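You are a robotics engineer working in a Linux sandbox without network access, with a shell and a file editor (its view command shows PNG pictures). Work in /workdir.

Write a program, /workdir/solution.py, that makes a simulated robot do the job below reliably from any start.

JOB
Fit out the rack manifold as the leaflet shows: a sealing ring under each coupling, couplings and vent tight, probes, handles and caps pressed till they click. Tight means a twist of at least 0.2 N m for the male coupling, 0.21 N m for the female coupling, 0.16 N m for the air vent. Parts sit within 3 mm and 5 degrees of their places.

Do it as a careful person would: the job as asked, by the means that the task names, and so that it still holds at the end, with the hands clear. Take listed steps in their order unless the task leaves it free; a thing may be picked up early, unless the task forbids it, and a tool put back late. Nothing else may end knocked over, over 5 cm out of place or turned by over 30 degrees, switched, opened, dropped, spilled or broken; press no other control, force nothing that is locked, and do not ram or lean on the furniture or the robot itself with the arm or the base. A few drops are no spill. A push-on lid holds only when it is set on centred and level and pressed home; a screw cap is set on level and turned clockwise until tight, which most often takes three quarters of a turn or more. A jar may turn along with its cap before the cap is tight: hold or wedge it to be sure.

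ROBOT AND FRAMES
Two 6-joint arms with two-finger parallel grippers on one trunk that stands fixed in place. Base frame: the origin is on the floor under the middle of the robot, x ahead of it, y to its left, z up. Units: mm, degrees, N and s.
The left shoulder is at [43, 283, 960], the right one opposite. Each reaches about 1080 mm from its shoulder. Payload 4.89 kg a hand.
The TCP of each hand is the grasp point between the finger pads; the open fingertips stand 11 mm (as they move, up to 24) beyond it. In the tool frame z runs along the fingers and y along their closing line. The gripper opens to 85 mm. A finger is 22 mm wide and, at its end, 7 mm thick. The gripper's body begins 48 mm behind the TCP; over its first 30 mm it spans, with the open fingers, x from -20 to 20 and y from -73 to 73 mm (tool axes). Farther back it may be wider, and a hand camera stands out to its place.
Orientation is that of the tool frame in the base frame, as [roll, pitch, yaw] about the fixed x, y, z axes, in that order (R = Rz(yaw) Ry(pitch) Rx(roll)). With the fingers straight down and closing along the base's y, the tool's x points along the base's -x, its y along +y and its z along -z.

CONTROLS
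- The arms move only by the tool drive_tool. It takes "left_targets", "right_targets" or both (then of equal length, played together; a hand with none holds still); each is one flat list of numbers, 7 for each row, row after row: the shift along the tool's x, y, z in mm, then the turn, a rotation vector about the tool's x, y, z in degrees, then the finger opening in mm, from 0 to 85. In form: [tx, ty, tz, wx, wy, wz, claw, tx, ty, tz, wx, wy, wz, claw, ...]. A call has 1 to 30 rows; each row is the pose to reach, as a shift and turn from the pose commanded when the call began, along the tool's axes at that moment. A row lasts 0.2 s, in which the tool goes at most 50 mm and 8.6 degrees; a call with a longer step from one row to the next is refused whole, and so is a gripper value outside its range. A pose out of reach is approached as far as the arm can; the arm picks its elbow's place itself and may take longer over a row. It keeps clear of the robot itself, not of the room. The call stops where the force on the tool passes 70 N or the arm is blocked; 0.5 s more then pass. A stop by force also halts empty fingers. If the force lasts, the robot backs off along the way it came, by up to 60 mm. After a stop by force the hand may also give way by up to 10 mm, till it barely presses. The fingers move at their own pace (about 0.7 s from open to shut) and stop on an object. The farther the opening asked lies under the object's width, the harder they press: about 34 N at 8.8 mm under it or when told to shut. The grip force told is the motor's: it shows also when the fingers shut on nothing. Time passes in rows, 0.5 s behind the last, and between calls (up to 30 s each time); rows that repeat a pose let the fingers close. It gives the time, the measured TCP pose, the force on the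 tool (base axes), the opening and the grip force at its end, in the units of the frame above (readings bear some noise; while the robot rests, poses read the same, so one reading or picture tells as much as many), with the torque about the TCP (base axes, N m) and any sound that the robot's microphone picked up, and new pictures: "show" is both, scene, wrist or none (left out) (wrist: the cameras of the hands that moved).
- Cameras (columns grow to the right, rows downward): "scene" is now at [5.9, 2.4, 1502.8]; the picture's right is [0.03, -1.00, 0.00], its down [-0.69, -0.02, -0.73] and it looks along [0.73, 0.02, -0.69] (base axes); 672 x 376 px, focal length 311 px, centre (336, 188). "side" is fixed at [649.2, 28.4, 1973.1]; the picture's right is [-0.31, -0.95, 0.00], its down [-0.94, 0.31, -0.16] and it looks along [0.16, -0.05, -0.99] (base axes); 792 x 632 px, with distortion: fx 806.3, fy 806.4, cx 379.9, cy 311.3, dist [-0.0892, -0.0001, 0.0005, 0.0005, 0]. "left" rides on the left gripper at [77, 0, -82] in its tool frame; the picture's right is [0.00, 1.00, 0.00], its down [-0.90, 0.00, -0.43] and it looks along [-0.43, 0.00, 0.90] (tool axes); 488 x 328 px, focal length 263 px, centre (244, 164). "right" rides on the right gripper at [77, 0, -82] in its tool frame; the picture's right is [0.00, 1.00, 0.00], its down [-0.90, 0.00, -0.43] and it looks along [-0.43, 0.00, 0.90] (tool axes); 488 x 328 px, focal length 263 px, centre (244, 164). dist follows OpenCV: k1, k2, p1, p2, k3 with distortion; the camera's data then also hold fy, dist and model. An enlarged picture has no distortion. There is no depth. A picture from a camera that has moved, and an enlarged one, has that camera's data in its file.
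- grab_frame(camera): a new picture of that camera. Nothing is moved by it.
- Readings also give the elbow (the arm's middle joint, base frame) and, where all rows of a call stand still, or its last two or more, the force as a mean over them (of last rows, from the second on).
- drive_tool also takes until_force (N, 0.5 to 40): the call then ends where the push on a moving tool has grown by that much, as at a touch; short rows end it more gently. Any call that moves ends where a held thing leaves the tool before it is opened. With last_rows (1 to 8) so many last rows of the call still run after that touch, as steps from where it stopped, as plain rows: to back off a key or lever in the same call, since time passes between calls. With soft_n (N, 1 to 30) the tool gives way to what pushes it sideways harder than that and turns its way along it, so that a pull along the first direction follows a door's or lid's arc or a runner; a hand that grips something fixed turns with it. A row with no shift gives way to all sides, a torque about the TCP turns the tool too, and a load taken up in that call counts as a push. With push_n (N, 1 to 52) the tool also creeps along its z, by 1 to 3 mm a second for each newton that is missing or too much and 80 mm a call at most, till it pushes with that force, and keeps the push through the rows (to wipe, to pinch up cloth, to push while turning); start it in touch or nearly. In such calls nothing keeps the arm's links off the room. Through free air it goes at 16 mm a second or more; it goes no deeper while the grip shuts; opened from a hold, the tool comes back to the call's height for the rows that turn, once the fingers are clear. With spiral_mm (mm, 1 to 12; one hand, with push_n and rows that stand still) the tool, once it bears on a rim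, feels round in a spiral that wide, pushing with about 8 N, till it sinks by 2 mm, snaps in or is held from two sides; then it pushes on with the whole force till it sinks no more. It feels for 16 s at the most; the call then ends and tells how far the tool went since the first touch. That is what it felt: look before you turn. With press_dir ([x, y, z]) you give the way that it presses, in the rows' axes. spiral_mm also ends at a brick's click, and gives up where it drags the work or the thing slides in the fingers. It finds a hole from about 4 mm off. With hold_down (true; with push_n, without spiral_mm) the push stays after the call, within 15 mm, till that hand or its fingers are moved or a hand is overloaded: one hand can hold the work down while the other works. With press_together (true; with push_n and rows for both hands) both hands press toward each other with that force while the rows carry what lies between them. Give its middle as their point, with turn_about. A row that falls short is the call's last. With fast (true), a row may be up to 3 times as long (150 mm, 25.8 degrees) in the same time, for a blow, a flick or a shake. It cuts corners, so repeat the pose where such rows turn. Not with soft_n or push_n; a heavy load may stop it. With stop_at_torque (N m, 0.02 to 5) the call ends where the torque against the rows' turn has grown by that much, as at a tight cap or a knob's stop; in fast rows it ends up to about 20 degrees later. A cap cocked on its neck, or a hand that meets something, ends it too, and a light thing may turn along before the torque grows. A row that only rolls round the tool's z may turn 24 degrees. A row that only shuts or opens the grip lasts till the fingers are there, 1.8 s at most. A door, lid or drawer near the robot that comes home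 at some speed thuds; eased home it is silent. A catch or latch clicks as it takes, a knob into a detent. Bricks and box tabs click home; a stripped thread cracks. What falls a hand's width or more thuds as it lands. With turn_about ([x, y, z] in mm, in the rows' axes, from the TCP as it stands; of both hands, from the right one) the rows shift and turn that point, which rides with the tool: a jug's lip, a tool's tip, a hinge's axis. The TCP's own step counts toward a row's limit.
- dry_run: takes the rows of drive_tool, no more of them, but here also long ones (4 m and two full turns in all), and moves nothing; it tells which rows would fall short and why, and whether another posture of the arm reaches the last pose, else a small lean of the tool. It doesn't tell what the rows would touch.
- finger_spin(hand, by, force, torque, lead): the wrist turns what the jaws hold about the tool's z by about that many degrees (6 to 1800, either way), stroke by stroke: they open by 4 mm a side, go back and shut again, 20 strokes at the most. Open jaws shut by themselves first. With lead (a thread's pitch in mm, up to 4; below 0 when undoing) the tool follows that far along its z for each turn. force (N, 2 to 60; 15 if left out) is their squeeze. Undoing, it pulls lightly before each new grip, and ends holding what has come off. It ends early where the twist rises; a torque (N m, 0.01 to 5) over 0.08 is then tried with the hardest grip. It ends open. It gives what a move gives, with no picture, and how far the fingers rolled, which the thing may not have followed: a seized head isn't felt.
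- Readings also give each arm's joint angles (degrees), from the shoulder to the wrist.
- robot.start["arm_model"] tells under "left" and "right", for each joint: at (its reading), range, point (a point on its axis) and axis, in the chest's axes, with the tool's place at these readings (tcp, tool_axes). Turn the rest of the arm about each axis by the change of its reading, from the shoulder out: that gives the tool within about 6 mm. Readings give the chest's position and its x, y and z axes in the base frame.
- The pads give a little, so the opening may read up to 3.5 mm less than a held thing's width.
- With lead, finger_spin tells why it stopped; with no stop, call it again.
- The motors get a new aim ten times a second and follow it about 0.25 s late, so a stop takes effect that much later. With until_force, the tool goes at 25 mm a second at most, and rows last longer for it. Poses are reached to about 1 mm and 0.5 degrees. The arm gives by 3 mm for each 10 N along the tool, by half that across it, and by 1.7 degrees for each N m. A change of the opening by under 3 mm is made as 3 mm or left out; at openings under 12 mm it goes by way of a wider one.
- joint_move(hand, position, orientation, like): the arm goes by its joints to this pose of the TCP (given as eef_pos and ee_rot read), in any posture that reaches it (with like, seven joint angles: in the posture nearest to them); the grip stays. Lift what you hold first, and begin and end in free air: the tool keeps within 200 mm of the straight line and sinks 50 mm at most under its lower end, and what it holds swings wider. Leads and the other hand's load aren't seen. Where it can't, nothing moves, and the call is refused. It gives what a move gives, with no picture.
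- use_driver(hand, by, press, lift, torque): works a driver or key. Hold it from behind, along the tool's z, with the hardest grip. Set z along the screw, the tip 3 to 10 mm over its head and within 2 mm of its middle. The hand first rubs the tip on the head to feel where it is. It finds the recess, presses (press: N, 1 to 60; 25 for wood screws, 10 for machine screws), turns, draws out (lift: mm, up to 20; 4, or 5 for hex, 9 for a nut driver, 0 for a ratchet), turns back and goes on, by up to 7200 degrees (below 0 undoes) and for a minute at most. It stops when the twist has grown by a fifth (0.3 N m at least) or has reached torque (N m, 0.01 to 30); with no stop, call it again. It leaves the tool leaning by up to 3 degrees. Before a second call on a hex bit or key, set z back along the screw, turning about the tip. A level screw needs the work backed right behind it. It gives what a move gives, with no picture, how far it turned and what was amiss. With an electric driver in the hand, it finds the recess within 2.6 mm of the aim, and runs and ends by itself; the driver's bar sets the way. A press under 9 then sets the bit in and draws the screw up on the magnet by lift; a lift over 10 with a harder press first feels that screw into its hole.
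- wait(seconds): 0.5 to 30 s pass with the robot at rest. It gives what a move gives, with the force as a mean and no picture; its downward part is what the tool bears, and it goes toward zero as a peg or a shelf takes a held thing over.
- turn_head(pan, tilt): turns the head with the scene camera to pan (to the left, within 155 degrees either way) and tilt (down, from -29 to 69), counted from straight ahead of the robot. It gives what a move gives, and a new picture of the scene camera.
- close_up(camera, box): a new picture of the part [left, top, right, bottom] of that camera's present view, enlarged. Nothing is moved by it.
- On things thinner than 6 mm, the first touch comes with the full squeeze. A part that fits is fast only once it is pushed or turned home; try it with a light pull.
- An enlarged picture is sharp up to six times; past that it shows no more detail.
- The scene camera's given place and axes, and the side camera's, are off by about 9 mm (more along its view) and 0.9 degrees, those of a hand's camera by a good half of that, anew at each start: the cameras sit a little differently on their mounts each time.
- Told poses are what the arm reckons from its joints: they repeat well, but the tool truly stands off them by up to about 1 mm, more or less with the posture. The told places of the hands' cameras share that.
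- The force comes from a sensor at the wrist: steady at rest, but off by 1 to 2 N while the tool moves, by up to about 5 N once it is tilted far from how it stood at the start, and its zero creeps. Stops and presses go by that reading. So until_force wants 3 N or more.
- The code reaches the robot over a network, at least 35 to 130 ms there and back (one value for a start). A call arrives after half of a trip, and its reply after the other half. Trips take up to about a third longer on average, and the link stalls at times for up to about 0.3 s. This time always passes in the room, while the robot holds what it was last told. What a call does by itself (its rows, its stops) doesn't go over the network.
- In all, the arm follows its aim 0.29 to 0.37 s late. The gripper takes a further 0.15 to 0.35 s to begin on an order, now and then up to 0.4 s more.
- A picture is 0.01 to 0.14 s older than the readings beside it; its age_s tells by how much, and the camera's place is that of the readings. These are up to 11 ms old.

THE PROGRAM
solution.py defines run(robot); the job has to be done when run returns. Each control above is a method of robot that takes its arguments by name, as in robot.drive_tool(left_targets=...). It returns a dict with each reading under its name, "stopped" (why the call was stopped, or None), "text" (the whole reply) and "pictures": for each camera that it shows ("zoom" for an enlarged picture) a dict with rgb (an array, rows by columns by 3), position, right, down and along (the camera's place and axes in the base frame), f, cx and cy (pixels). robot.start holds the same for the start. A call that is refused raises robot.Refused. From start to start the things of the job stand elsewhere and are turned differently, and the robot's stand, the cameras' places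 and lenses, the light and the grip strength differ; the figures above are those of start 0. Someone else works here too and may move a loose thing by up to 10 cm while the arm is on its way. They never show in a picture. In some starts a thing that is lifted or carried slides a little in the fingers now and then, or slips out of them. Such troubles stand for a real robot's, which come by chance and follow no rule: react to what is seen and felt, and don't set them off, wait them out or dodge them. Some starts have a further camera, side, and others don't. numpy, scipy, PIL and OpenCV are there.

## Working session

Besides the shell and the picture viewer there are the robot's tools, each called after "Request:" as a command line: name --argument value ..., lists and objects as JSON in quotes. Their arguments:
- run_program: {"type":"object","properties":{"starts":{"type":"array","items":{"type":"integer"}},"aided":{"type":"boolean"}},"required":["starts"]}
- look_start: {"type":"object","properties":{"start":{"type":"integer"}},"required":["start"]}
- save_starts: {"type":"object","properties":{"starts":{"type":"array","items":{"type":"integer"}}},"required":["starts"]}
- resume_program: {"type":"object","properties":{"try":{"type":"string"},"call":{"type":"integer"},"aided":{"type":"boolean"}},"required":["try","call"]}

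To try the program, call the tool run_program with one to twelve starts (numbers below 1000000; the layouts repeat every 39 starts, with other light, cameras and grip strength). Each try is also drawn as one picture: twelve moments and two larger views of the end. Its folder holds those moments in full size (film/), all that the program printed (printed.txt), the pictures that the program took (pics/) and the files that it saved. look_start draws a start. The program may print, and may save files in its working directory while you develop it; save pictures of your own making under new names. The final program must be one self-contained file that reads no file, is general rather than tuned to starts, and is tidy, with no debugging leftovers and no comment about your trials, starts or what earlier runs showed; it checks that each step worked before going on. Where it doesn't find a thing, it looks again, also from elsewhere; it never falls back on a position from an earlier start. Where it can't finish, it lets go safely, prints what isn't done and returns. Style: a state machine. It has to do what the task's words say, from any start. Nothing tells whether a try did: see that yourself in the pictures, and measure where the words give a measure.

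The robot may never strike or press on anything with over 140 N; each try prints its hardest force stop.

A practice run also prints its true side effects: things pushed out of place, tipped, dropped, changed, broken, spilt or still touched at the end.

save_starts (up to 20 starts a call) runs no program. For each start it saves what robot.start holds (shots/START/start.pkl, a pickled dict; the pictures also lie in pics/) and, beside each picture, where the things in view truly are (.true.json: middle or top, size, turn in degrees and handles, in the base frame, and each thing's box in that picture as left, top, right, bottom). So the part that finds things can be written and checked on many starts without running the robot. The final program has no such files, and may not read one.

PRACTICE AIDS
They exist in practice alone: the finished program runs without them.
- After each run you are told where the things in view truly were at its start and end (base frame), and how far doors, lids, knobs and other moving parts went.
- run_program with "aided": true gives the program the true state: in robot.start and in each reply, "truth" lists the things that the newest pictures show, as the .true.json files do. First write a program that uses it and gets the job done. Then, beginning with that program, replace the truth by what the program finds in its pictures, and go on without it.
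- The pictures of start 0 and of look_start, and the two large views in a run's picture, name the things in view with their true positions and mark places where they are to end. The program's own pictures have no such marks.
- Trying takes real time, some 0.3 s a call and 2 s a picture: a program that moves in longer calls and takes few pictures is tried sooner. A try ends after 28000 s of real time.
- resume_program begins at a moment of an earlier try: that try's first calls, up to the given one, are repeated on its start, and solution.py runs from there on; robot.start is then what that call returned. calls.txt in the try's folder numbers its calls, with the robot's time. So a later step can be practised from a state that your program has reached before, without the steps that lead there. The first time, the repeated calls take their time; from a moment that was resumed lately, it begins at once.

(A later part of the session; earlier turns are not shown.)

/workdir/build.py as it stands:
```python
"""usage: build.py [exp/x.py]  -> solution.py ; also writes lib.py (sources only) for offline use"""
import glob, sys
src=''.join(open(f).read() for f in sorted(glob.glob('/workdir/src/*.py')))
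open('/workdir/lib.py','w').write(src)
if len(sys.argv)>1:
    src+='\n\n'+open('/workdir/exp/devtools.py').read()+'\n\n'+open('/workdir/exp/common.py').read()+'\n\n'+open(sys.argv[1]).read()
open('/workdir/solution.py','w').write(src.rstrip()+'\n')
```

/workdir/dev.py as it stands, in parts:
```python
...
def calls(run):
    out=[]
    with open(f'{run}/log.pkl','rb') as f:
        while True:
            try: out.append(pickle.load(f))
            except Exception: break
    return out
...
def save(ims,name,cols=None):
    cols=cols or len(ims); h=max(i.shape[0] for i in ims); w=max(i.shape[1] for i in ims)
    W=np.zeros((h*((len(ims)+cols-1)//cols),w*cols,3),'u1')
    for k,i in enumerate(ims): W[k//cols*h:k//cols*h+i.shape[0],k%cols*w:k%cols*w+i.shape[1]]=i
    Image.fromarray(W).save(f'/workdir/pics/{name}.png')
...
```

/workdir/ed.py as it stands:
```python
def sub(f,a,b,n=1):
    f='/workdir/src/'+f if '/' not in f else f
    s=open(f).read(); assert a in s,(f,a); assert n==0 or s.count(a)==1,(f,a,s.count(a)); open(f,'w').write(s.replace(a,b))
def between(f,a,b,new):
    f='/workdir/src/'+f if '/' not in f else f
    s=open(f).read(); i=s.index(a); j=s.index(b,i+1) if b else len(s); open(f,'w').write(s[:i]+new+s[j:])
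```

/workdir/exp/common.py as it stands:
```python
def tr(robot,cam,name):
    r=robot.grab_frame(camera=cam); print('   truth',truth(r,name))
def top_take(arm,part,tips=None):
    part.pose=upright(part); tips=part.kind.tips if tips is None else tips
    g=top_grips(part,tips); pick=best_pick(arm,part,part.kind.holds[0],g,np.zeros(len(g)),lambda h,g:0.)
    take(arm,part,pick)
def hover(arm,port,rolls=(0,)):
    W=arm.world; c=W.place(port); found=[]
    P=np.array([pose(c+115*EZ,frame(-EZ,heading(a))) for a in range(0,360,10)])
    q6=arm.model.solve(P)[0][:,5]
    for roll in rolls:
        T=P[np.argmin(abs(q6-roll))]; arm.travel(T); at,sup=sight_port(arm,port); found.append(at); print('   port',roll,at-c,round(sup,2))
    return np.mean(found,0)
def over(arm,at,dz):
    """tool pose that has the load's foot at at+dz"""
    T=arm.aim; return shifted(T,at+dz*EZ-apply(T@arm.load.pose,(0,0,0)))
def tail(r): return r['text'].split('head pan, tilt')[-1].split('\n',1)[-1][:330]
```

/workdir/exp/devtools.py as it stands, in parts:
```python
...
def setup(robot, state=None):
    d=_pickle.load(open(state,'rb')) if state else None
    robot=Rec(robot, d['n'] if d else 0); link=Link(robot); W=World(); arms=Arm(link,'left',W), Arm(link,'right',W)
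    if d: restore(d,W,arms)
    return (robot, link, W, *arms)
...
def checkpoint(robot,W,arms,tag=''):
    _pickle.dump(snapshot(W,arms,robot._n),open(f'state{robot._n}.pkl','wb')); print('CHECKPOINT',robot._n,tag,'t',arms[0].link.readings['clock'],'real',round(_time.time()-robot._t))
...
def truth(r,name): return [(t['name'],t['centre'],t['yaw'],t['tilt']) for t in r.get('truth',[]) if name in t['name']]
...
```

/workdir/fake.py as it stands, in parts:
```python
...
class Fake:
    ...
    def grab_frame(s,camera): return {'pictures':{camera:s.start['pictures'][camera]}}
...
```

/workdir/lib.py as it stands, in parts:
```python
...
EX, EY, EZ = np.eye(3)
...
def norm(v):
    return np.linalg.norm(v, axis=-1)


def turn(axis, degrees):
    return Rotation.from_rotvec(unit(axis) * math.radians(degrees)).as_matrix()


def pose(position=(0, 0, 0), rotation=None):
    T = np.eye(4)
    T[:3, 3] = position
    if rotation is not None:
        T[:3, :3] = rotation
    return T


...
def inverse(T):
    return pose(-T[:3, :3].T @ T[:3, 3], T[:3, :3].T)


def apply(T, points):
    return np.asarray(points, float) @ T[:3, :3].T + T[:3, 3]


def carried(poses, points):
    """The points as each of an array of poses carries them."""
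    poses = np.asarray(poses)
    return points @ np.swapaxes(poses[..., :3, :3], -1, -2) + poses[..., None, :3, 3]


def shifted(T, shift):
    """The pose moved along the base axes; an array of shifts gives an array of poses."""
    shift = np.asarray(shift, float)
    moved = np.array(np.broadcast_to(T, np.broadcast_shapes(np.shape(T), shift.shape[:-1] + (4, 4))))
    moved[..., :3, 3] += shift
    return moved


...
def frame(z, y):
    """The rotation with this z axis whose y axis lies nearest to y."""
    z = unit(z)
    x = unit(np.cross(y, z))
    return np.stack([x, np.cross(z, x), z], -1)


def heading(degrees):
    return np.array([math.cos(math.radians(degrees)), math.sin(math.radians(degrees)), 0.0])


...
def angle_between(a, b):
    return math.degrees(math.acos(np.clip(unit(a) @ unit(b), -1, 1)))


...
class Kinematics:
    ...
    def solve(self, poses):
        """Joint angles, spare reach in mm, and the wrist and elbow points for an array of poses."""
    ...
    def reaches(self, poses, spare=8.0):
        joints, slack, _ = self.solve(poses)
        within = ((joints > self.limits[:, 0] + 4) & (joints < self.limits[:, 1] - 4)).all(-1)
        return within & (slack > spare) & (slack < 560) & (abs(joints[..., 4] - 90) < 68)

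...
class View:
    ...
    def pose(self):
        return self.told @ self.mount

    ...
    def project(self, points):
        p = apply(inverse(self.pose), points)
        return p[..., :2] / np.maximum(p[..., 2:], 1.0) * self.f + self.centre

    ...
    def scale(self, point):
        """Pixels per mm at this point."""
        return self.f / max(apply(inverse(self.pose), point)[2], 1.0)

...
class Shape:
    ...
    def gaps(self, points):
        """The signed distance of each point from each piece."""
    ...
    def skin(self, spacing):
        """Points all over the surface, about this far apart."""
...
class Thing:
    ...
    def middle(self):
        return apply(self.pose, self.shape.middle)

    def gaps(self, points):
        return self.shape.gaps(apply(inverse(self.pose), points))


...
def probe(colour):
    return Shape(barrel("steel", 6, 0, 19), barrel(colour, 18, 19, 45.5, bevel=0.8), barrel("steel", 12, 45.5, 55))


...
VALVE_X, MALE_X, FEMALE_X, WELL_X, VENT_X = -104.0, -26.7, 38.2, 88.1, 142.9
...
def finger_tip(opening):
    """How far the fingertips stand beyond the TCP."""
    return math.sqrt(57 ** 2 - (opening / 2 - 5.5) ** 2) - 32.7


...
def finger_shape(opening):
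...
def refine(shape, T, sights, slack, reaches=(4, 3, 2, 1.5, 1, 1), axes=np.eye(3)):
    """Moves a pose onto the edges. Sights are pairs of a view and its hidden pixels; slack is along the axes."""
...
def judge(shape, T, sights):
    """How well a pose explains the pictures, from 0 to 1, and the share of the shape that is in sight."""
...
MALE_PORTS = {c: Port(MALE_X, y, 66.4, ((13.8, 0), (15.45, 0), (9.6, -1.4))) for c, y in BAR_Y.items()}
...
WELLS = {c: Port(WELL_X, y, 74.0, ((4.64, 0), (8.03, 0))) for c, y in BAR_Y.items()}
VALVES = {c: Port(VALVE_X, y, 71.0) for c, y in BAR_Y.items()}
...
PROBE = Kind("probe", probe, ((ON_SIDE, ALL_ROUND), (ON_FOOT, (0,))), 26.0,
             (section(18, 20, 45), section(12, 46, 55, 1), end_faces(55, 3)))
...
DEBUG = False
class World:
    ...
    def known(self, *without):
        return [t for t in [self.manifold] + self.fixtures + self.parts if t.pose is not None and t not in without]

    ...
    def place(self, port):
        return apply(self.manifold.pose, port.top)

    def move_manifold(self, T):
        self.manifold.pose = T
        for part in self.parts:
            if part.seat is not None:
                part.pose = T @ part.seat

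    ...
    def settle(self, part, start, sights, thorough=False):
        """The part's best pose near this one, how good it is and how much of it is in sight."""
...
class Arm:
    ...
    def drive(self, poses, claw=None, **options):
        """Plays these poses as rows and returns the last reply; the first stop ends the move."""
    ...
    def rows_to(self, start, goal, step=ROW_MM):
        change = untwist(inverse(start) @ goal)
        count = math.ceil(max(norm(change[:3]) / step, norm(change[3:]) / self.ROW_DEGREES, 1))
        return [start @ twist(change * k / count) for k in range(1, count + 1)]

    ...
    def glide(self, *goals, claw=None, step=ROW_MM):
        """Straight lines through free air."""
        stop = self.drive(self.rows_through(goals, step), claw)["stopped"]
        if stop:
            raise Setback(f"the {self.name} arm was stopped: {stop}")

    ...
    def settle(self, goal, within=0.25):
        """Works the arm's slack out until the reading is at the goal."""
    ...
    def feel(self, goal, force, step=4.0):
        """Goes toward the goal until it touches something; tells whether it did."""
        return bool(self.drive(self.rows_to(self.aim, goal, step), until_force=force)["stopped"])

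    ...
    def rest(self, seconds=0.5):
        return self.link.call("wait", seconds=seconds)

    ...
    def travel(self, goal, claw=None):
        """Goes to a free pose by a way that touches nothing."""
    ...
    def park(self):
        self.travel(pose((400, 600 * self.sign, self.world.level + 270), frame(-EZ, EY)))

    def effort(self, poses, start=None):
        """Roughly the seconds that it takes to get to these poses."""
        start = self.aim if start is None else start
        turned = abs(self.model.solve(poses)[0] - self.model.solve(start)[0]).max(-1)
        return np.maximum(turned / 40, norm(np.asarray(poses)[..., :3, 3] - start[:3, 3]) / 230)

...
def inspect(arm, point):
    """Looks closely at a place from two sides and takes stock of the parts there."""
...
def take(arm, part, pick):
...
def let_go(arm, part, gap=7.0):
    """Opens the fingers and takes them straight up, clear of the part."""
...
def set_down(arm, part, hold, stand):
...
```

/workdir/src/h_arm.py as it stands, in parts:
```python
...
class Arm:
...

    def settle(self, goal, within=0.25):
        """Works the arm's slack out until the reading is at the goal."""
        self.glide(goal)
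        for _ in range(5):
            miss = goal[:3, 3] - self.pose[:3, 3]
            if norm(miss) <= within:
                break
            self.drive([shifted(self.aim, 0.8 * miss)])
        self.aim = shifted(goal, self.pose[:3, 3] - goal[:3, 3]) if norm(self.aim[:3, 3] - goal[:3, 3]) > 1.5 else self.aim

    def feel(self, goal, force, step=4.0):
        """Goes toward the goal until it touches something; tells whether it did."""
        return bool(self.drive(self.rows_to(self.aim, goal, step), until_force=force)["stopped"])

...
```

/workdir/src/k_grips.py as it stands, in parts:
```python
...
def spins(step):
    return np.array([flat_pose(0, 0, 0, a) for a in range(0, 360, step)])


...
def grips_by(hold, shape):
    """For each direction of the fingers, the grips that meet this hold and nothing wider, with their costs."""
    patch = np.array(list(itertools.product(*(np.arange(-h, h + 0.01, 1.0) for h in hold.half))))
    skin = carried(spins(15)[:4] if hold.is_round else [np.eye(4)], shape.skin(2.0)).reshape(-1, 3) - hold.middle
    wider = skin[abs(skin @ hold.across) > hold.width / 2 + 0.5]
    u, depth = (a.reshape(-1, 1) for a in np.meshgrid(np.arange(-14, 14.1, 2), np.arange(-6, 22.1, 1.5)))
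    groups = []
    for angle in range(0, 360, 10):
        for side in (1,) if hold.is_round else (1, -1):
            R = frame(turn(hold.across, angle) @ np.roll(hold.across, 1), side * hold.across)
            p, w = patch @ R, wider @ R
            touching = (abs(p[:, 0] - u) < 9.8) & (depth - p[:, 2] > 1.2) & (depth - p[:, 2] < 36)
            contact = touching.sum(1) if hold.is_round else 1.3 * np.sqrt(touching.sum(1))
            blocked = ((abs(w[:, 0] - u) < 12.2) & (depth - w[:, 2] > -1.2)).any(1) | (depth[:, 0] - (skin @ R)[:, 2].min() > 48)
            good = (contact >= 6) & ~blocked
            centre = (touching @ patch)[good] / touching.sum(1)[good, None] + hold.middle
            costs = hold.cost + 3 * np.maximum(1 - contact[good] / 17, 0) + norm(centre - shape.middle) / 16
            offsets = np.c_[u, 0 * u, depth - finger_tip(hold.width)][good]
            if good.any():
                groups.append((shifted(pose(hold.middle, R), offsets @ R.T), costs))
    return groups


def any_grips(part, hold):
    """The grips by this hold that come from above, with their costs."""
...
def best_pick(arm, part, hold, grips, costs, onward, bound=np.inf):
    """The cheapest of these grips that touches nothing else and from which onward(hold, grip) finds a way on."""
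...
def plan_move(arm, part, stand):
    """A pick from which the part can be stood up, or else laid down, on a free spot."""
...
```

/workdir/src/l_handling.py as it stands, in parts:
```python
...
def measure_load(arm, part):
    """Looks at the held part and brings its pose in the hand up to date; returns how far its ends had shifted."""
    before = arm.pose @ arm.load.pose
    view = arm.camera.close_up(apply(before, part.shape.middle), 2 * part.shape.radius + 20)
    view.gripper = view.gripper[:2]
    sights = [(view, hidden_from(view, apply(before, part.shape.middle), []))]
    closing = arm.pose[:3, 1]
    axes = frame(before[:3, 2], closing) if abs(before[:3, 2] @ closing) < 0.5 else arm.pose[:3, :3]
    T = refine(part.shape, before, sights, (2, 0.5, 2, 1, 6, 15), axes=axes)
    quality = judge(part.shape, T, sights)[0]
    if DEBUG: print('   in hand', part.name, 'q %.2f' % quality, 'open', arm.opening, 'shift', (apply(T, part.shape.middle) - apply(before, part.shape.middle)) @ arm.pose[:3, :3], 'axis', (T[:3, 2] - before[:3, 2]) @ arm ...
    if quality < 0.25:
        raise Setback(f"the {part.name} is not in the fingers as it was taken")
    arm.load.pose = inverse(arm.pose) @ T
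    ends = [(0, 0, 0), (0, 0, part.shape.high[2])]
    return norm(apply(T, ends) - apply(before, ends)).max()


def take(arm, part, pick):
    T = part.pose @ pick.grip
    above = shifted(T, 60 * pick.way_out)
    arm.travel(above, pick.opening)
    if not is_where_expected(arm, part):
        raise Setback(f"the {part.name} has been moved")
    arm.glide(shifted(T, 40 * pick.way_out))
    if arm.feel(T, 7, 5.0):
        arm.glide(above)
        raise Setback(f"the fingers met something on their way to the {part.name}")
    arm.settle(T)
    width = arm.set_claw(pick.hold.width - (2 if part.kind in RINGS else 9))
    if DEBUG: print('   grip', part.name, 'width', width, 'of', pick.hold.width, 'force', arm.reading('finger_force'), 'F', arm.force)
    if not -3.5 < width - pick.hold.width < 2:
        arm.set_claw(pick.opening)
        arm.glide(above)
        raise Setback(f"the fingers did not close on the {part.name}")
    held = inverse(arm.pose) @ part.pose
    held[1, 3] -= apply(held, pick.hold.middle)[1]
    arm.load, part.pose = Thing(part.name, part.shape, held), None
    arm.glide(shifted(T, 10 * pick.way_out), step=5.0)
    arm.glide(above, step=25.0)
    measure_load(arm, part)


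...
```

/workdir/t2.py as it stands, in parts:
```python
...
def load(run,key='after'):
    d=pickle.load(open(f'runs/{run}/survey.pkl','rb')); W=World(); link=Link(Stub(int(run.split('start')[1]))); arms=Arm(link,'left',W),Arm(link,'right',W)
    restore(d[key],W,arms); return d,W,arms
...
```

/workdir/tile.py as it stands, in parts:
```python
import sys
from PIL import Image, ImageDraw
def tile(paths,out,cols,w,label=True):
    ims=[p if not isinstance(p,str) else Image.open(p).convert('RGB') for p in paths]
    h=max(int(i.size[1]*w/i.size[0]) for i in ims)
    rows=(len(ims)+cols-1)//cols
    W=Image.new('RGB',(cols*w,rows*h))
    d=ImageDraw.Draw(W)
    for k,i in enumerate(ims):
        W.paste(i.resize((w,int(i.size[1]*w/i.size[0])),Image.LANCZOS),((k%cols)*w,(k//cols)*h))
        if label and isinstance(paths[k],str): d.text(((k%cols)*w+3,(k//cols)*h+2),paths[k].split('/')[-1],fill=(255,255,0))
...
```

```bash
cd /workdir
cat >> src/k_grips.py <<'E'


def best_fit(arm, part, hold, grip, seats, start):
    """Among the part's seated poses, the tool pose that is free, and its cost."""
    others, opening = arm.world.known(part), min(hold.width + 10, 85)
    poses = seats @ grip
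    costs = arm.effort(poses, start) / 3 + (np.maximum(abs(arm.model.solve(poses)[0][:, 4] - 90) - 35, 0) / 20) ** 2
    usable = np.flatnonzero(arm.model.reaches(poses, 4) & arm.model.reaches(shifted(poses, 55 * EZ), 3))
    best = None
    for k in usable[np.argsort(costs[usable])]:
        if best and costs[k] > best[1]:
            break
        room = arm.room(shifted(poses[k], np.outer((0, 15, 35), EZ)), opening, others, spacing=7.0, fingers=False).min()
        tips = arm.world.gaps(apply(poses[k], finger_shape(round(opening)).skin(3.0)), others, 6.0).min()
        cost = costs[k] + max(12 - room, 0) / 3
        if room > 4 and tips > 0.8 and (best is None or cost < best[1]):
            best = poses[k], cost
    return best


def plan_insertion(arm, part, seats):
    """A slanted pick from which the part can be put straight into its place."""
    hold = part.kind.holds[0]

    def onward(hold, grip):
        fit = best_fit(arm, part, hold, grip, seats, part.pose @ grip)
        return None if fit is None else fit[1] / 3

    grips, costs = any_grips(part, hold)
    lean = np.degrees(np.arccos(-grips[:, 2, 2].clip(-1, 1)))
    lowest = carried(grips, finger_shape(round(hold.width)).corners)[..., 2].min(-1)
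    costs = np.where((lean < 65) & (lowest > hold.middle[2] - hold.half[2] + 1), costs + (lean / 50) ** 2, np.inf)
    return best_pick(arm, part, hold, grips, costs, onward)
E
cat >> exp/common.py <<'E'
def stand_up(robot,arm,part):
    for k in range(3):
        inspect(arm,part.middle); print(part.name,part.middle,part.pose[:3,2],round(part.quality,2))
        if part.pose[2,2]>0.985: break
        pick=plan_move(arm,part,True); stand=pick is not None; pick=pick or plan_move(arm,part,False)
        take(arm,part,pick); set_down(arm,part,pick.hold,stand)
def brief(tag,r,arm): print('  ',tag,'n',arm.link.robot._n,'z %.1f'%arm.pose[2,3],'F',arm.force,'|',tail(r)[:150].replace('\n',' / '))
def press_test(robot,arm,top,name,forces=(10,20,30,40,50)):
    P=np.array([pose(top+finger_tip(0)*EZ,frame(-EZ,heading(a))) for a in range(0,360,10)]); T=P[np.argmin(arm.effort(P))]
    arm.travel(shifted(T,20*EZ),0); arm.feel(shifted(T,-15*EZ),4,2.); print('   touch top z %.1f'%(arm.pose[2,3]-finger_tip(0)))
    for f in forces:
        r=arm.drive([arm.aim]*6,push_n=f); brief(f,r,arm)
    arm.glide(shifted(T,3*EZ)); arm.feel(shifted(T,-15*EZ),4,1.); print('   touch top z %.1f'%(arm.pose[2,3]-finger_tip(0)))
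    arm.glide(shifted(T,50*EZ),claw=60); r=robot.grab_frame(camera=arm.name); print(sorted(truth(r,name),key=lambda t:-t[1][2])[:1],truth(r,'manif'))
E
cat > exp/e7.py <<'E'
def run(robot):
    robot,link,W,L,R=setup(robot,'/workdir/runs/013_start0/state475.pkl'); arms=(L,R); robot._n=493; R.aim=R.pose; R.claw=R.opening
    global DEBUG; DEBUG=False
    male=W.parts[1]; R.load=None; R.glide(shifted(R.aim,60*EZ)); male.seat=pose((MALE_X,-42,56.5)); W.move_manifold(W.manifold.pose)
    cap=W.parts[7]; stand_up(robot,R,cap); top_take(R,cap); at=hover(R,MALE_PORTS['red'],(0,)); at=at+W.place(MALE_PORTS['blue'])-W.place(MALE_PORTS['red']); at[2]=W.level+113.5
    T=over(R,at,0); R.travel(shifted(T,15*EZ)); R.settle(shifted(T,4*EZ))
    r=R.drive(R.rows_to(R.aim,shifted(T,-25*EZ),1.5),until_force=5); brief('cap down %.1f'%(R.pose[2,3]-T[2,3]),r,R)
    let_go(R,cap); press_test(robot,R,apply(cap.pose,(0,0,20)),'small dust'); cap.seat=pose((MALE_X,-42,96)); W.move_manifold(W.manifold.pose)
    R.park(); checkpoint(robot,W,arms,'cap')
    h=W.parts[5]; stand_up(robot,L,h); top_take(L,h); port=VALVES['blue']
    at=hover(L,MALE_PORTS['blue'].__class__(MALE_X,42,66.4,MALE_PORTS['red'].rims),(0,))+W.place(port)-W.place(MALE_PORTS['red'])
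    seats=np.array([pose(at,W.manifold.pose[:3,:3]@turn(EZ,a)) for a in (0,180)])@inverse(L.load.pose); T=seats[np.argmin(L.effort(seats))]
    L.travel(shifted(T,15*EZ)); L.settle(shifted(T,4*EZ)); checkpoint(robot,W,arms,'handle over')
    r=L.drive(L.rows_to(L.aim,shifted(T,-15*EZ),1.0),until_force=5); brief('handle down %.1f'%(L.pose[2,3]-T[2,3]),r,L)
    let_go(L,h); press_test(robot,L,apply(h.pose,(0,0,20)),'handle'); h.seat=pose((VALVE_X,-42,60)); W.move_manifold(W.manifold.pose)
    p=W.parts[13]; port=WELLS['blue']; inspect(L,p.middle); seats=pose(W.place(port)-19*EZ)@spins(15)
    pick=plan_insertion(L,p,seats); take(L,p,pick); at=hover(L,port,(0,)); seats=pose(at-19*EZ)@spins(15)
    T=best_fit(L,p,pick.hold,inverse(L.load.pose),seats,L.aim)[0]; L.travel(shifted(T,40*EZ)); L.settle(shifted(T,23*EZ)); checkpoint(robot,W,arms,'probe over'); print(T[:3,2])
    r=L.drive(L.rows_to(L.aim,shifted(T,-2*EZ),1.0),until_force=4); brief('probe down %.1f'%(L.pose[2,3]-T[2,3]),r,L)
    let_go(L,p,5); press_test(robot,L,apply(p.pose,(0,0,55)),'probe')
E
python3 build.py exp/e7.py; tail -3 runs/014_start0/calls.txt | cut -c1-100
```

```text
487 660.2 s grab_frame
488 672.6 s finger_spin
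489 672.7 s grab_frame
```

Request:
resume_program --try "runs/014_start0" --call 489 --aided true

```text
start 0: the program crashed; ended at 773 s after 72 calls; force stops 0; side effects: none; picture: runs/015_start0/film.png
truly, at the start (base frame, mm): rack manifold middle [790.0, 17.0, 777.0], turned -90.0 degrees; small sealing ring middle [701.0, 271.0, 761.0], turned -84.0 degrees; large sealing ring middle [695.0, 326.0, 761.0], turned -84.0 degrees; small sealing ring middle [763.0, 278.0, 761.0], turned -84.0 degrees; large sealing ring middle [756.0, 333.0, 761.0], turned -84.0 degrees; male coupling middle [915.0, -64.0, 752.0], turned 124.0 degrees; small dust cap middle [615.0, -246.0, 750.0], turned 22.0 degrees; female coupling middle [842.0, -290.0, 764.0], turned -27.0 degrees; large dust cap middle [976.0, -380.0, 747.0], turned 54.0 degrees; temperature probe middle [937.0, 214.0, 749.0], turned -119.0 degrees; valve handle middle [940.0, 299.0, 747.0], turned -136.0 degrees; male coupling middle [727.0, -285.0, 762.0], turned 163.0 degrees; small dust cap middle [940.0, -131.0, 750.0], turned 136.0 degrees; female coupling middle [831.0, -204.0, 764.0], turned -111.0 degrees; large dust cap middle [925.0, -236.0, 747.0], turned -154.0 degrees; temperature probe middle [821.0, 268.0, 759.0], turned 171.0 degrees
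truly, at the end (base frame, mm): rack manifold middle [790.0, 17.0, 777.0], turned -90.0 degrees; large sealing ring middle [748.0, -20.0, 806.0], turned -135.0 degrees; small sealing ring middle [832.0, 45.0, 806.0], turned -137.0 degrees; large sealing ring middle [832.0, -20.0, 806.0], turned -136.0 degrees; male coupling middle [748.0, 45.0, 825.0], turned -71.0 degrees; small dust cap middle [748.0, 45.0, 848.0], turned 35.0 degrees; female coupling middle [842.0, -290.0, 764.0], turned -27.0 degrees; large dust cap middle [976.0, -380.0, 747.0], turned 54.0 degrees; temperature probe middle [937.0, 214.0, 749.0], turned -119.0 degrees; valve handle middle [945.0, 281.0, 747.0], turned -167.0 degrees; male coupling middle [727.0, -285.0, 762.0], turned 163.0 degrees; small dust cap middle [940.0, -131.0, 750.0], turned 136.0 degrees; female coupling middle [831.0, -204.0, 764.0], turned -111.0 degrees; large dust cap middle [925.0, -236.0, 747.0], turned -154.0 degrees; temperature probe middle [821.0, 268.0, 759.0], turned 171.0 degrees; valve handle middle [678.0, 425.0, 750.0], turned 175.0 degrees
blue small cap [ 616.5  -244.87  749.6 ] [-0.05  0.01  1.  ] 0.87
   port 0 [-0.25  0.74  0.  ] 0.4
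   cap down -1.5 n 524 z 882.2 F [0.6 0.6 1.8] | stopped in row 7 (right hand): the force on the tool changed by as much as was asked; the commanded pose now lies on the row's line, as far along as t
   touch top z 859.1
   10 n 530 z 882.8 F [-0.4  0.  10.1] | : [1.5, 43.3]
   20 n 531 z 881.9 F [-2.4 -2.  19.7] | heard: snap
   30 n 532 z 881.8 F [-4.3 -2.8 28.6] | : [1.5, 43.3]
   40 n 533 z 881.7 F [-6.1 -4.1 39.7] | : [1.5, 43.3]
   50 n 534 z 881.6 F [-8.  -5.6 50.4] | : [1.5, 43.3]
   touch top z 858.1
[('small dust cap', [748.0, 45.0, 848.0], 35.0, 0)] [('rack manifold', [790.0, 17.0, 777.0], -90.0, 0)]
CHECKPOINT 539 cap t 739.6 real 59
blue handle [941.21 297.82 747.88] [-0.7   0.71  0.03] 0.81
Traceback (most recent call last):
  File "solution.py", line 1831, in run
    h=W.parts[5]; stand_up(robot,L,h); top_take(L,h); port=VALVES['blue']
                  ~~~~~~~~^^^^^^^^^^^
  File "solution.py", line 1811, in stand_up
    take(arm,part,pick); set_down(arm,part,pick.hold,stand)
    ~~~~^^^^^^^^^^^^^^^
  File "solution.py", line 1699, in take
    arm.glide(above, step=25.0)
    ~~~~~~~~~^^^^^^^^^^^^^^^^^^
  File "solution.py", line 1113, in glide
    raise Setback(f"the {self.name} arm was stopped: {stop}")
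<run_path>.Setback: the left arm was stopped: stopped in row 2 (left hand): the held thing left the tool; the commanded pose is now the measured one
```

```bash
cd /workdir && python3 - <<'E'
from dev import *
for n,name,kw,r in calls('runs/015_start0')[-8:]:
    print(n,name,{k:(v if not k.endswith('targets') else np.round(v[-7:],1).tolist()) for k,v in kw.items()},r.get('left_eef_pos'),r.get('left_ee_rot'),r.get('left_opening'),r.get('left_finger_force'),r.get('left_ft_force'),r['text'][-90:] if 'heard' in r['text'] else '')
print([k for k in calls('runs/015_start0')[38][3].keys() if not k.startswith(('left','right'))])
E
ls runs/015_start0/film | tail -4; python3 - <<'E'
from dev import *
import glob
fs=sorted(glob.glob('runs/015_start0/pics/*.png'))[-3:]
save([np.array(Image.open(f).convert('RGB').resize((732,492))) for f in fs],'m1')
E
```

```text
554 drive_tool {'left_targets': [0.2, -0.1, -0.6, 0.0, 0.0, 0.0, 62.0]} [933.0, 306.4, 764.2] [178.5, -47.8, -44.5] 62.9 0.1 [1.0, -0.4, 4.7] 
555 drive_tool {'left_targets': [0.2, -0.1, -0.6, 0.0, 0.0, 0.0, 62.0]} [932.8, 306.2, 765.2] [178.5, -47.8, -44.5] 62.9 0.0 [0.7, -0.3, 4.8] 
556 drive_tool {'left_targets': [-0.3, -0.3, -0.1, 0.0, 0.0, 0.0, 62.0]} [932.7, 307.2, 765.2] [178.5, -47.8, -44.5] 62.9 0.1 [0.7, -0.1, 4.1] 
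557 drive_tool {'left_targets': [0.1, 0.2, 0.4, 0.0, 0.0, 0.0, 62.0]} [932.8, 306.3, 765.3] [178.5, -47.8, -44.5] 62.9 0.1 [0.5, -0.4, 4.7] 
558 drive_tool {'left_targets': [-0.4, -0.3, 0.0, 0.0, 0.0, 0.0, 62.0]} [933.1, 307.2, 764.6] [178.5, -47.8, -44.5] 62.9 0.1 [1.6, -0.4, 4.9] 
559 drive_tool {'left_targets': [0.0, 0.0, 0.0, 0.0, 0.0, 0.0, 41.0]} [933.1, 307.2, 764.9] [178.5, -47.8, -44.5] 50.0 27.9 [1.8, -0.3, 5.3] 
560 drive_tool {'left_targets': [7.6, 0.6, -5.8, 0.0, 0.0, 0.0, 41.0]} [932.7, 306.2, 773.9] [178.5, -47.8, -44.5] 50.0 28.3 [0.9, -0.1, 3.7] 
561 drive_tool {'left_targets': [37.2, 0.8, -33.4, 0.0, 0.0, 0.0, 41.0]} [932.8, 306.4, 824.4] [178.6, -47.9, -44.5] 40.7 0.0 [1.2, 0.0, 4.0] 
['stopped', 'text', 'clock', 'chest position', 'chest axes', 'head pan, tilt', 'heard', 'truth', 'pictures', 'real']
08_710s.png
09_752s.png
10_752s.png
11_773s.png
```

View /workdir/pics/m1.png

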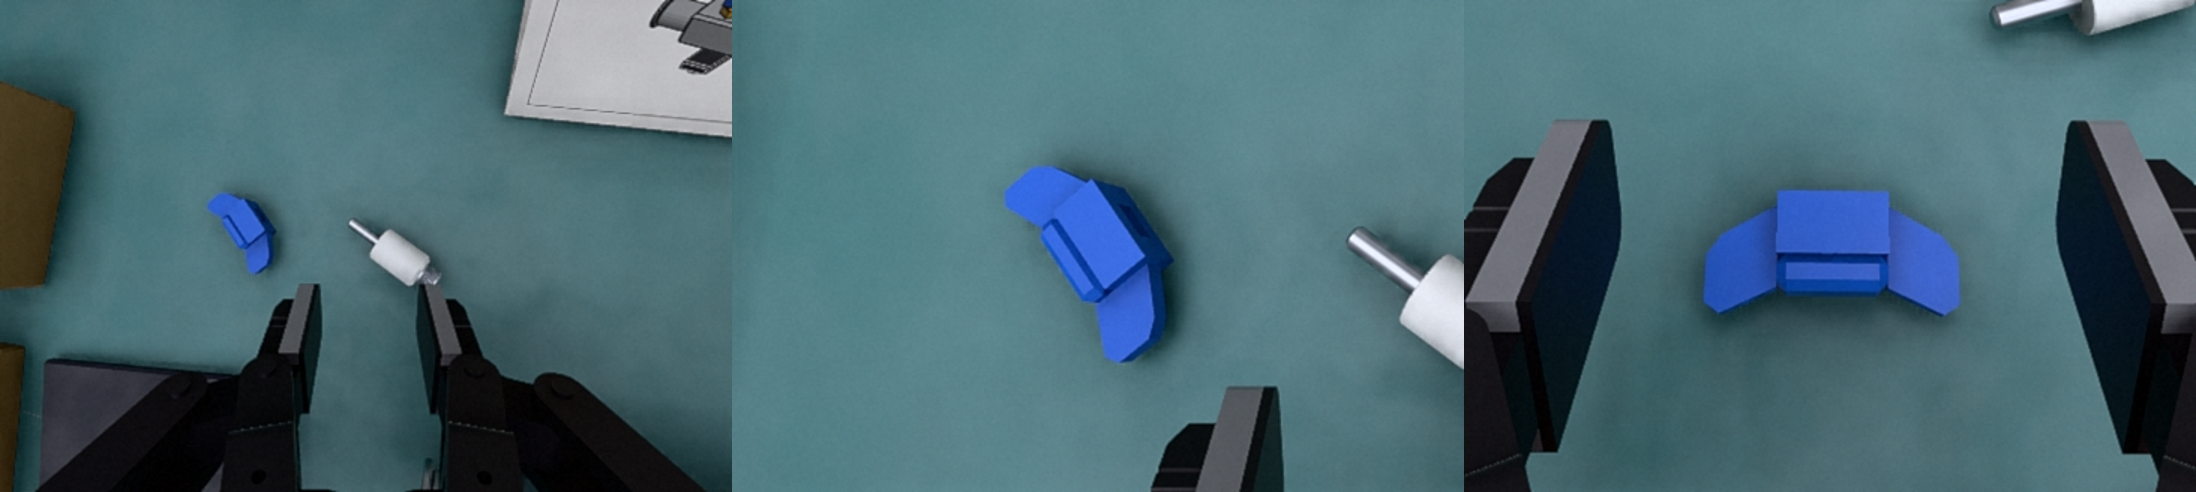

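```bash
cd /workdir
python3 - <<'E'
from ed import *
between('k_grips.py','            touching = (abs(p','            offsets =','''            touching = (np.minimum(11 - abs(p[:, 0] - u), np.minimum(depth - p[:, 2], 37 - depth + p[:, 2])) / 4).clip(0, 1)
            contact = touching.sum(1) if hold.is_round else 17 * (touching.sum(1) / min(len(patch), 120)).clip(0, 1) ** 2
            blocked = ((abs(w[:, 0] - u) < 12.2) & (depth - w[:, 2] > -1.2)).any(1) | (depth[:, 0] - (skin @ R)[:, 2].min() > 48)
            good = (contact >= 5.5) & ~blocked
            centre = (touching @ patch)[good] / touching.sum(1)[good, None] + hold.middle
            costs = hold.cost + 5 * np.maximum(1 - contact[good] / 17, 0) + norm(centre - shape.middle) / 16
''')
between('h_arm.py','    def settle(self','    def feel(','''    def settle(self, goal):
        """Goes to the goal and works the arm's slack out as far as it can."""
        if norm(self.aim[:3, 3] - goal[:3, 3]) > 0.01:
            self.glide(goal)
        for _ in range(3):
            miss = goal[:3, 3] - self.pose[:3, 3]
            if norm(miss) > 0.5:
                self.drive([shifted(self.aim, 0.5 * miss)])

''')
s=open('exp/e7.py').read()
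a=s.index("    robot,link"); b=s.index("    h=W.parts[5]")
s=s[:a]+"    robot,link,W,L,R=setup(robot,'/workdir/runs/015_start0/state539.pkl'); arms=(L,R); robot._n=539\n"+s[b:]
open('exp/e7.py','w').write(s)
sub('l_handling.py',"'F', arm.force)\n    if not -3.5","'tilt %.0f' % angle_between(T[:3, 2], -EZ), 'patch on pad', apply(inverse(pick.grip), pick.hold.middle) - (0, 0, finger_tip(pick.hold.width)))\n    if not -3.5")
E
python3 build.py exp/e7.py; python3 t2.py 012_start0 -a | cut -c1-150; grep -n "" runs/015_start0/calls.txt | sed -n '533,537p'
```

```text
LAY red male coupling w 57 open 69 cost 3.9 tilt 2 lean 90 cam z -0.0 way [0. 0. 1.] tip [ 7.5  4.  28.5] 1.0s
LAY blue male coupling w 22 open 34 cost 3.9 tilt 16 lean 80 cam z 0.3 way [0. 0. 1.] tip [ 5.82 -0.18 38.1 ] 0.8s
red female coupling w 28.6 open 40.6 cost 3.6 tilt 19 lean 70 cam z -0.3 way [0. 0. 1.] tip [ 6.32  0.05 36.33] 0.5s
blue female coupling w 28.6 open 40.6 cost 3.3 tilt 19 lean 70 cam z -0.3 way [0. 0. 1.] tip [ 4.91  0.17 36.84] 0.4s
LAY red handle w 50 open 57.0 cost 4.3 tilt 6 lean 110 cam z 0.1 way [0. 0. 1.] tip [ 0.   -2.18 24.18] 0.3s
blue handle w 50 open 62 cost 7.1 tilt 29 lean 60 cam z -0.5 way [0. 0. 1.] tip [ 0.   -0.6  12.04] 0.2s
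brass air vent w 32 open 44 cost 2.7 tilt 30 lean 60 cam z -0.5 way [0. 0. 1.] tip [ 4.78 -0.36 27.3 ] 0.5s
white probe w 18 open 30 cost 0.7 tilt 7 lean 80 cam z -0.1 way [0. 0. 1.] tip [ 5.14 -0.86 27.52] 0.4s
white probe w 55 open 67 cost 3.9 tilt 1 lean 90 cam z -0.0 way [0. 0. 1.] tip [ 6.   4.  27.5] 1.2s
533:533 727.5 s drive_tool
534:534 729.4 s drive_tool
535:535 730.4 s drive_tool
536:536 731.8 s drive_tool
537:537 733.6 s drive_tool
```

```bash
cd /workdir && sed -i 's/; robot._n=539//' exp/e7.py && python3 build.py exp/e7.py
```

```text
(no output)
```

Request:
resume_program --try "runs/015_start0" --call 539 --aided true

```text
start 0: the program crashed; ended at 848 s after 79 calls; force stops 0; side effects: mf probe1 is still touched; picture: runs/016_start0/film.png
truly, at the start (base frame, mm): rack manifold middle [790.0, 17.0, 777.0], turned -90.0 degrees; small sealing ring middle [701.0, 271.0, 761.0], turned -84.0 degrees; large sealing ring middle [695.0, 326.0, 761.0], turned -84.0 degrees; small sealing ring middle [763.0, 278.0, 761.0], turned -84.0 degrees; large sealing ring middle [756.0, 333.0, 761.0], turned -84.0 degrees; male coupling middle [915.0, -64.0, 752.0], turned 124.0 degrees; small dust cap middle [615.0, -246.0, 750.0], turned 22.0 degrees; female coupling middle [842.0, -290.0, 764.0], turned -27.0 degrees; large dust cap middle [976.0, -380.0, 747.0], turned 54.0 degrees; temperature probe middle [937.0, 214.0, 749.0], turned -119.0 degrees; valve handle middle [940.0, 299.0, 747.0], turned -136.0 degrees; male coupling middle [727.0, -285.0, 762.0], turned 163.0 degrees; small dust cap middle [940.0, -131.0, 750.0], turned 136.0 degrees; female coupling middle [831.0, -204.0, 764.0], turned -111.0 degrees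; large dust cap middle [925.0, -236.0, 747.0], turned -154.0 degrees; temperature probe middle [821.0, 268.0, 759.0], turned 171.0 degrees
truly, at the end (base frame, mm): rack manifold middle [790.0, 17.0, 777.0], turned -90.0 degrees; large sealing ring middle [748.0, -20.0, 806.0], turned -135.0 degrees; small sealing ring middle [832.0, 45.0, 806.0], turned -137.0 degrees; large sealing ring middle [832.0, -20.0, 806.0], turned -136.0 degrees; male coupling middle [748.0, 45.0, 825.0], turned -71.0 degrees; small dust cap middle [748.0, 45.0, 848.0], turned 35.0 degrees; female coupling middle [842.0, -290.0, 764.0], turned -27.0 degrees; large dust cap middle [976.0, -380.0, 747.0], turned 54.0 degrees; temperature probe middle [938.0, 214.0, 809.0], turned -29.0 degrees; valve handle middle [748.0, 122.0, 812.0], turned -90.0 degrees; male coupling middle [727.0, -285.0, 762.0], turned 163.0 degrees; small dust cap middle [940.0, -131.0, 750.0], turned 136.0 degrees; female coupling middle [831.0, -204.0, 764.0], turned -111.0 degrees; large dust cap middle [925.0, -236.0, 747.0], turned -154.0 degrees; temperature probe middle [821.0, 268.0, 759.0], turned 171.0 degrees; valve handle middle [678.0, 425.0, 750.0], turned 175.0 degrees
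blue handle [941.16 297.97 747.43] [-0.7   0.71  0.07] 0.81
   pre-grasp blue handle q 0.95 moved 0.1 turn 2.7
   grip blue handle width 50.0 of 50 force 28.4 tilt 26 patch on pad [ 4.  0. -3.]
   in hand blue handle q 0.82 open 50.0 shift [-0.65  0.18 -0.07] axis [0.41 0.01 0.72]
   in hand blue handle q 0.77 open 50.0 shift [ 0.18  0.07 -0.48] axis [-0.18  0.02 -0.32]
   set down blue handle True dz -0.8 F [ 0.4 -0.8 -1.2] tilt 61 [573.93  89.84 763.15]
blue handle [560.83  80.48 752.41] [ 0.   -0.02  1.  ] 0.73
   pre-grasp blue handle q 0.72 moved 0.2 turn 2.2
   grip blue handle width 14.8 of 15 force 28.6 tilt 0 patch on pad [ 0.   0.  -3.2]
   in hand blue handle q 0.58 open 14.8 shift [-0.61  0.07  0.45] axis [ 1.5  -0.13  0.02]
   port 0 [ 0.24 -2.28  0.  ] 0.47
CHECKPOINT 589 handle over t 806.9 real 47
   handle down 0.3 n 590 z 838.4 F [-1.5  0.7  2.2] | stopped in row 8 (left hand): the force on the tool changed by as much as was asked; the commanded pose now lies on the row's line, as far along as th
   touch top z 820.5
   10 n 596 z 844.4 F [-2.8  0.7  9.5] | : [1.5, 43.3]
   20 n 597 z 844.1 F [-5.5  1.6 19.3] | : [1.5, 43.3]
   30 n 598 z 843.2 F [-8.   2.6 29.2] | heard: snap
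   40 n 599 z 843.1 F [-10.9   3.5  41.1] | : [1.5, 43.3]
   50 n 600 z 843.1 F [-13.4   4.2  50.7] | : [1.5, 43.3]
   touch top z 819.3
[('valve handle', [748.0, 122.0, 812.0], -90.0, 0)] [('rack manifold', [790.0, 17.0, 777.0], -90.0, 0)]
   pre-grasp white probe q 0.72 moved 0.2 turn 0.1
   grip white probe width 17.8 of 18 force 27.9 tilt 41 patch on pad [-2. -0.  0.]
   in hand white probe q 0.22 open 17.8 shift [0.28 0.46 0.22] axis [ 0.46 -0.05 -0.54]
Traceback (most recent call last):
  File "solution.py", line 1830, in run
    pick=plan_insertion(L,p,seats); take(L,p,pick); at=hover(L,port,(0,)); seats=pose(at-19*EZ)@spins(15)
                                    ~~~~^^^^^^^^^^
  File "solution.py", line 1699, in take
    measure_load(arm, part)
    ~~~~~~~~~~~~^^^^^^^^^^^
  File "solution.py", line 1671, in measure_load
    raise Setback(f"the {part.name} is not in the fingers as it was taken")
<run_path>.Setback: the white probe is not in the fingers as it was taken
```

```bash
cd /workdir
cat > last.py <<'E'
"""last.py RUN n [cols]: the last n pictures of a run (or a:b)"""
from dev import *
import sys
fs=sorted(glob.glob(f'runs/{sys.argv[1]}/pics/*.png'),key=lambda f:int(os.path.basename(f).split('_')[0]))
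a=sys.argv[2]; fs=fs[-int(a):] if ':' not in a else [f for f in fs if int(a.split(':')[0])<=int(os.path.basename(f).split('_')[0])<=int(a.split(':')[1])]
ims=[]
for f in fs:
    im=np.array(Image.open(f).convert('RGB').resize((488,328))); cv2.putText(im,os.path.basename(f)[:-4],(4,18),0,0.6,(255,255,0),2); ims.append(im)
save(ims,'m1',int(sys.argv[3]) if len(sys.argv)>3 else min(len(ims),4))
E
python3 last.py 016_start0 2
```

```text
(no output)
```

View /workdir/pics/m1.png

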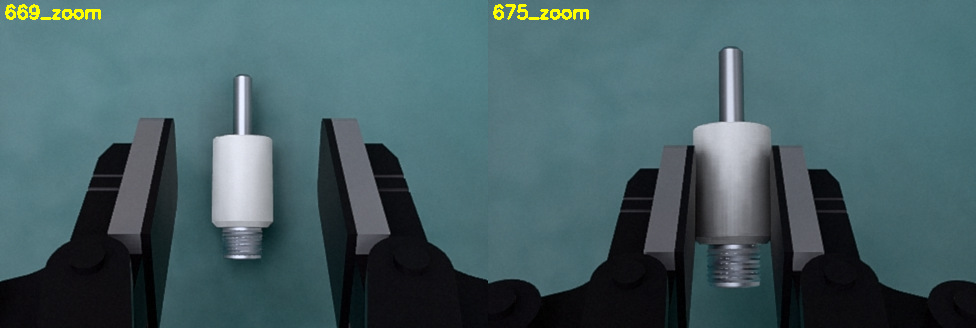

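```bash
cd /workdir && python3 - <<'E'
from ed import *
sub('l_handling.py','''    T = refine(part.shape, before, sights, (2, 0.5, 2, 1, 6, 15), axes=axes)
    quality = judge(part.shape, T, sights)[0]''','''    shape = probe("steel") if part.kind is PROBE else part.shape
    T = refine(shape, before, sights, (2, 0.5, 2, 1, 6, 15), axes=axes)
    quality = judge(shape, T, sights)[0]''')
sub('l_handling.py','''    arm.load.pose = inverse(arm.pose) @ T
    ends = [(0, 0, 0), (0, 0, part.shape.high[2])]
    return norm(apply(T, ends) - apply(before, ends)).max()''','''    ends = [(0, 0, 0), (0, 0, part.shape.high[2])]
    shift = norm(view.project(apply(T, ends)) - view.project(apply(before, ends))).max() / view.scale(T[:3, 3])
    if shift > 2.0:
        arm.load.pose = inverse(arm.pose) @ T
    return shift''')
E
cat >> exp/common.py <<'E'
def spiral(arm,tag,force=10,mm=4):
    p0=arm.pose[:3,3]; t=arm.link.readings['clock']
    r=arm.drive([arm.aim]*2,push_n=force,spiral_mm=mm,press_dir=(-arm.aim[2,:3]).tolist())
    print('  spiral',tag,'moved',arm.pose[:3,3]-p0,'F',arm.force,'dt %.1f'%(r['clock']-t),{k:v for k,v in r.items() if not k.startswith(('left','right','chest','head','clock','text','pictures','truth'))})
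E
cat > exp/e7.py <<'E'
def run(robot):
    robot,link,W,L,R=setup(robot,'/workdir/runs/016_start0/state589.pkl'); arms=(L,R); h=W.parts[5]
    T=shifted(L.aim,(1.5,1.0,-4)); L.glide(shifted(T,4*EZ))
    r=L.drive(L.rows_to(L.aim,shifted(T,-15*EZ),1.0),until_force=4); brief('handle down %.1f'%(L.pose[2,3]-T[2,3]),r,L)
    spiral(L,'handle'); r=L.drive([L.aim]*6,push_n=35); brief('in grip',r,L); L.glide(shifted(L.aim,0*EZ)); brief('rest',L.rest(),L)
    let_go(L,h); h.seat=pose((VALVE_X,-42,59.2)); W.move_manifold(W.manifold.pose);  r=robot.grab_frame(camera='left'); print(truth(r,'handle'),truth(r,'manif'))
    for p,port,off in ((W.parts[13],WELLS['blue'],(0,0,0)),(W.parts[16],WELLS['red'],(2,1.5,0))):
        inspect(L,p.middle); seats=pose(W.place(port)-19*EZ)@spins(15)
        pick=plan_insertion(L,p,seats)
        if pick is None:
            pick=plan_move(L,p,False); take(L,p,pick); set_down(L,p,pick.hold,False); inspect(L,p.middle); pick=plan_insertion(L,p,seats)
        take(L,p,pick); at=hover(L,port,(0,)); seats=pose(at+off-19*EZ)@spins(15)
        T=best_fit(L,p,pick.hold,inverse(L.load.pose),seats,L.aim)[0]; L.travel(shifted(T,40*EZ)); L.settle(shifted(T,23*EZ)); checkpoint(robot,W,arms,'probe over'); print(T[:3,2])
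        r=L.drive(L.rows_to(L.aim,shifted(T,-2*EZ),1.0),until_force=4); brief('probe down %.1f'%(L.pose[2,3]-T[2,3]),r,L)
        if L.pose[2,3]-T[2,3]>12: spiral(L,'probe')
        let_go(L,p,5); press_test(robot,L,apply(p.pose,(0,0,55)),'probe',(15,30,45)); p.seat=pose(port.top-19*EZ); W.move_manifold(W.manifold.pose)
E
python3 build.py exp/e7.py
```

```text
(no output)
```

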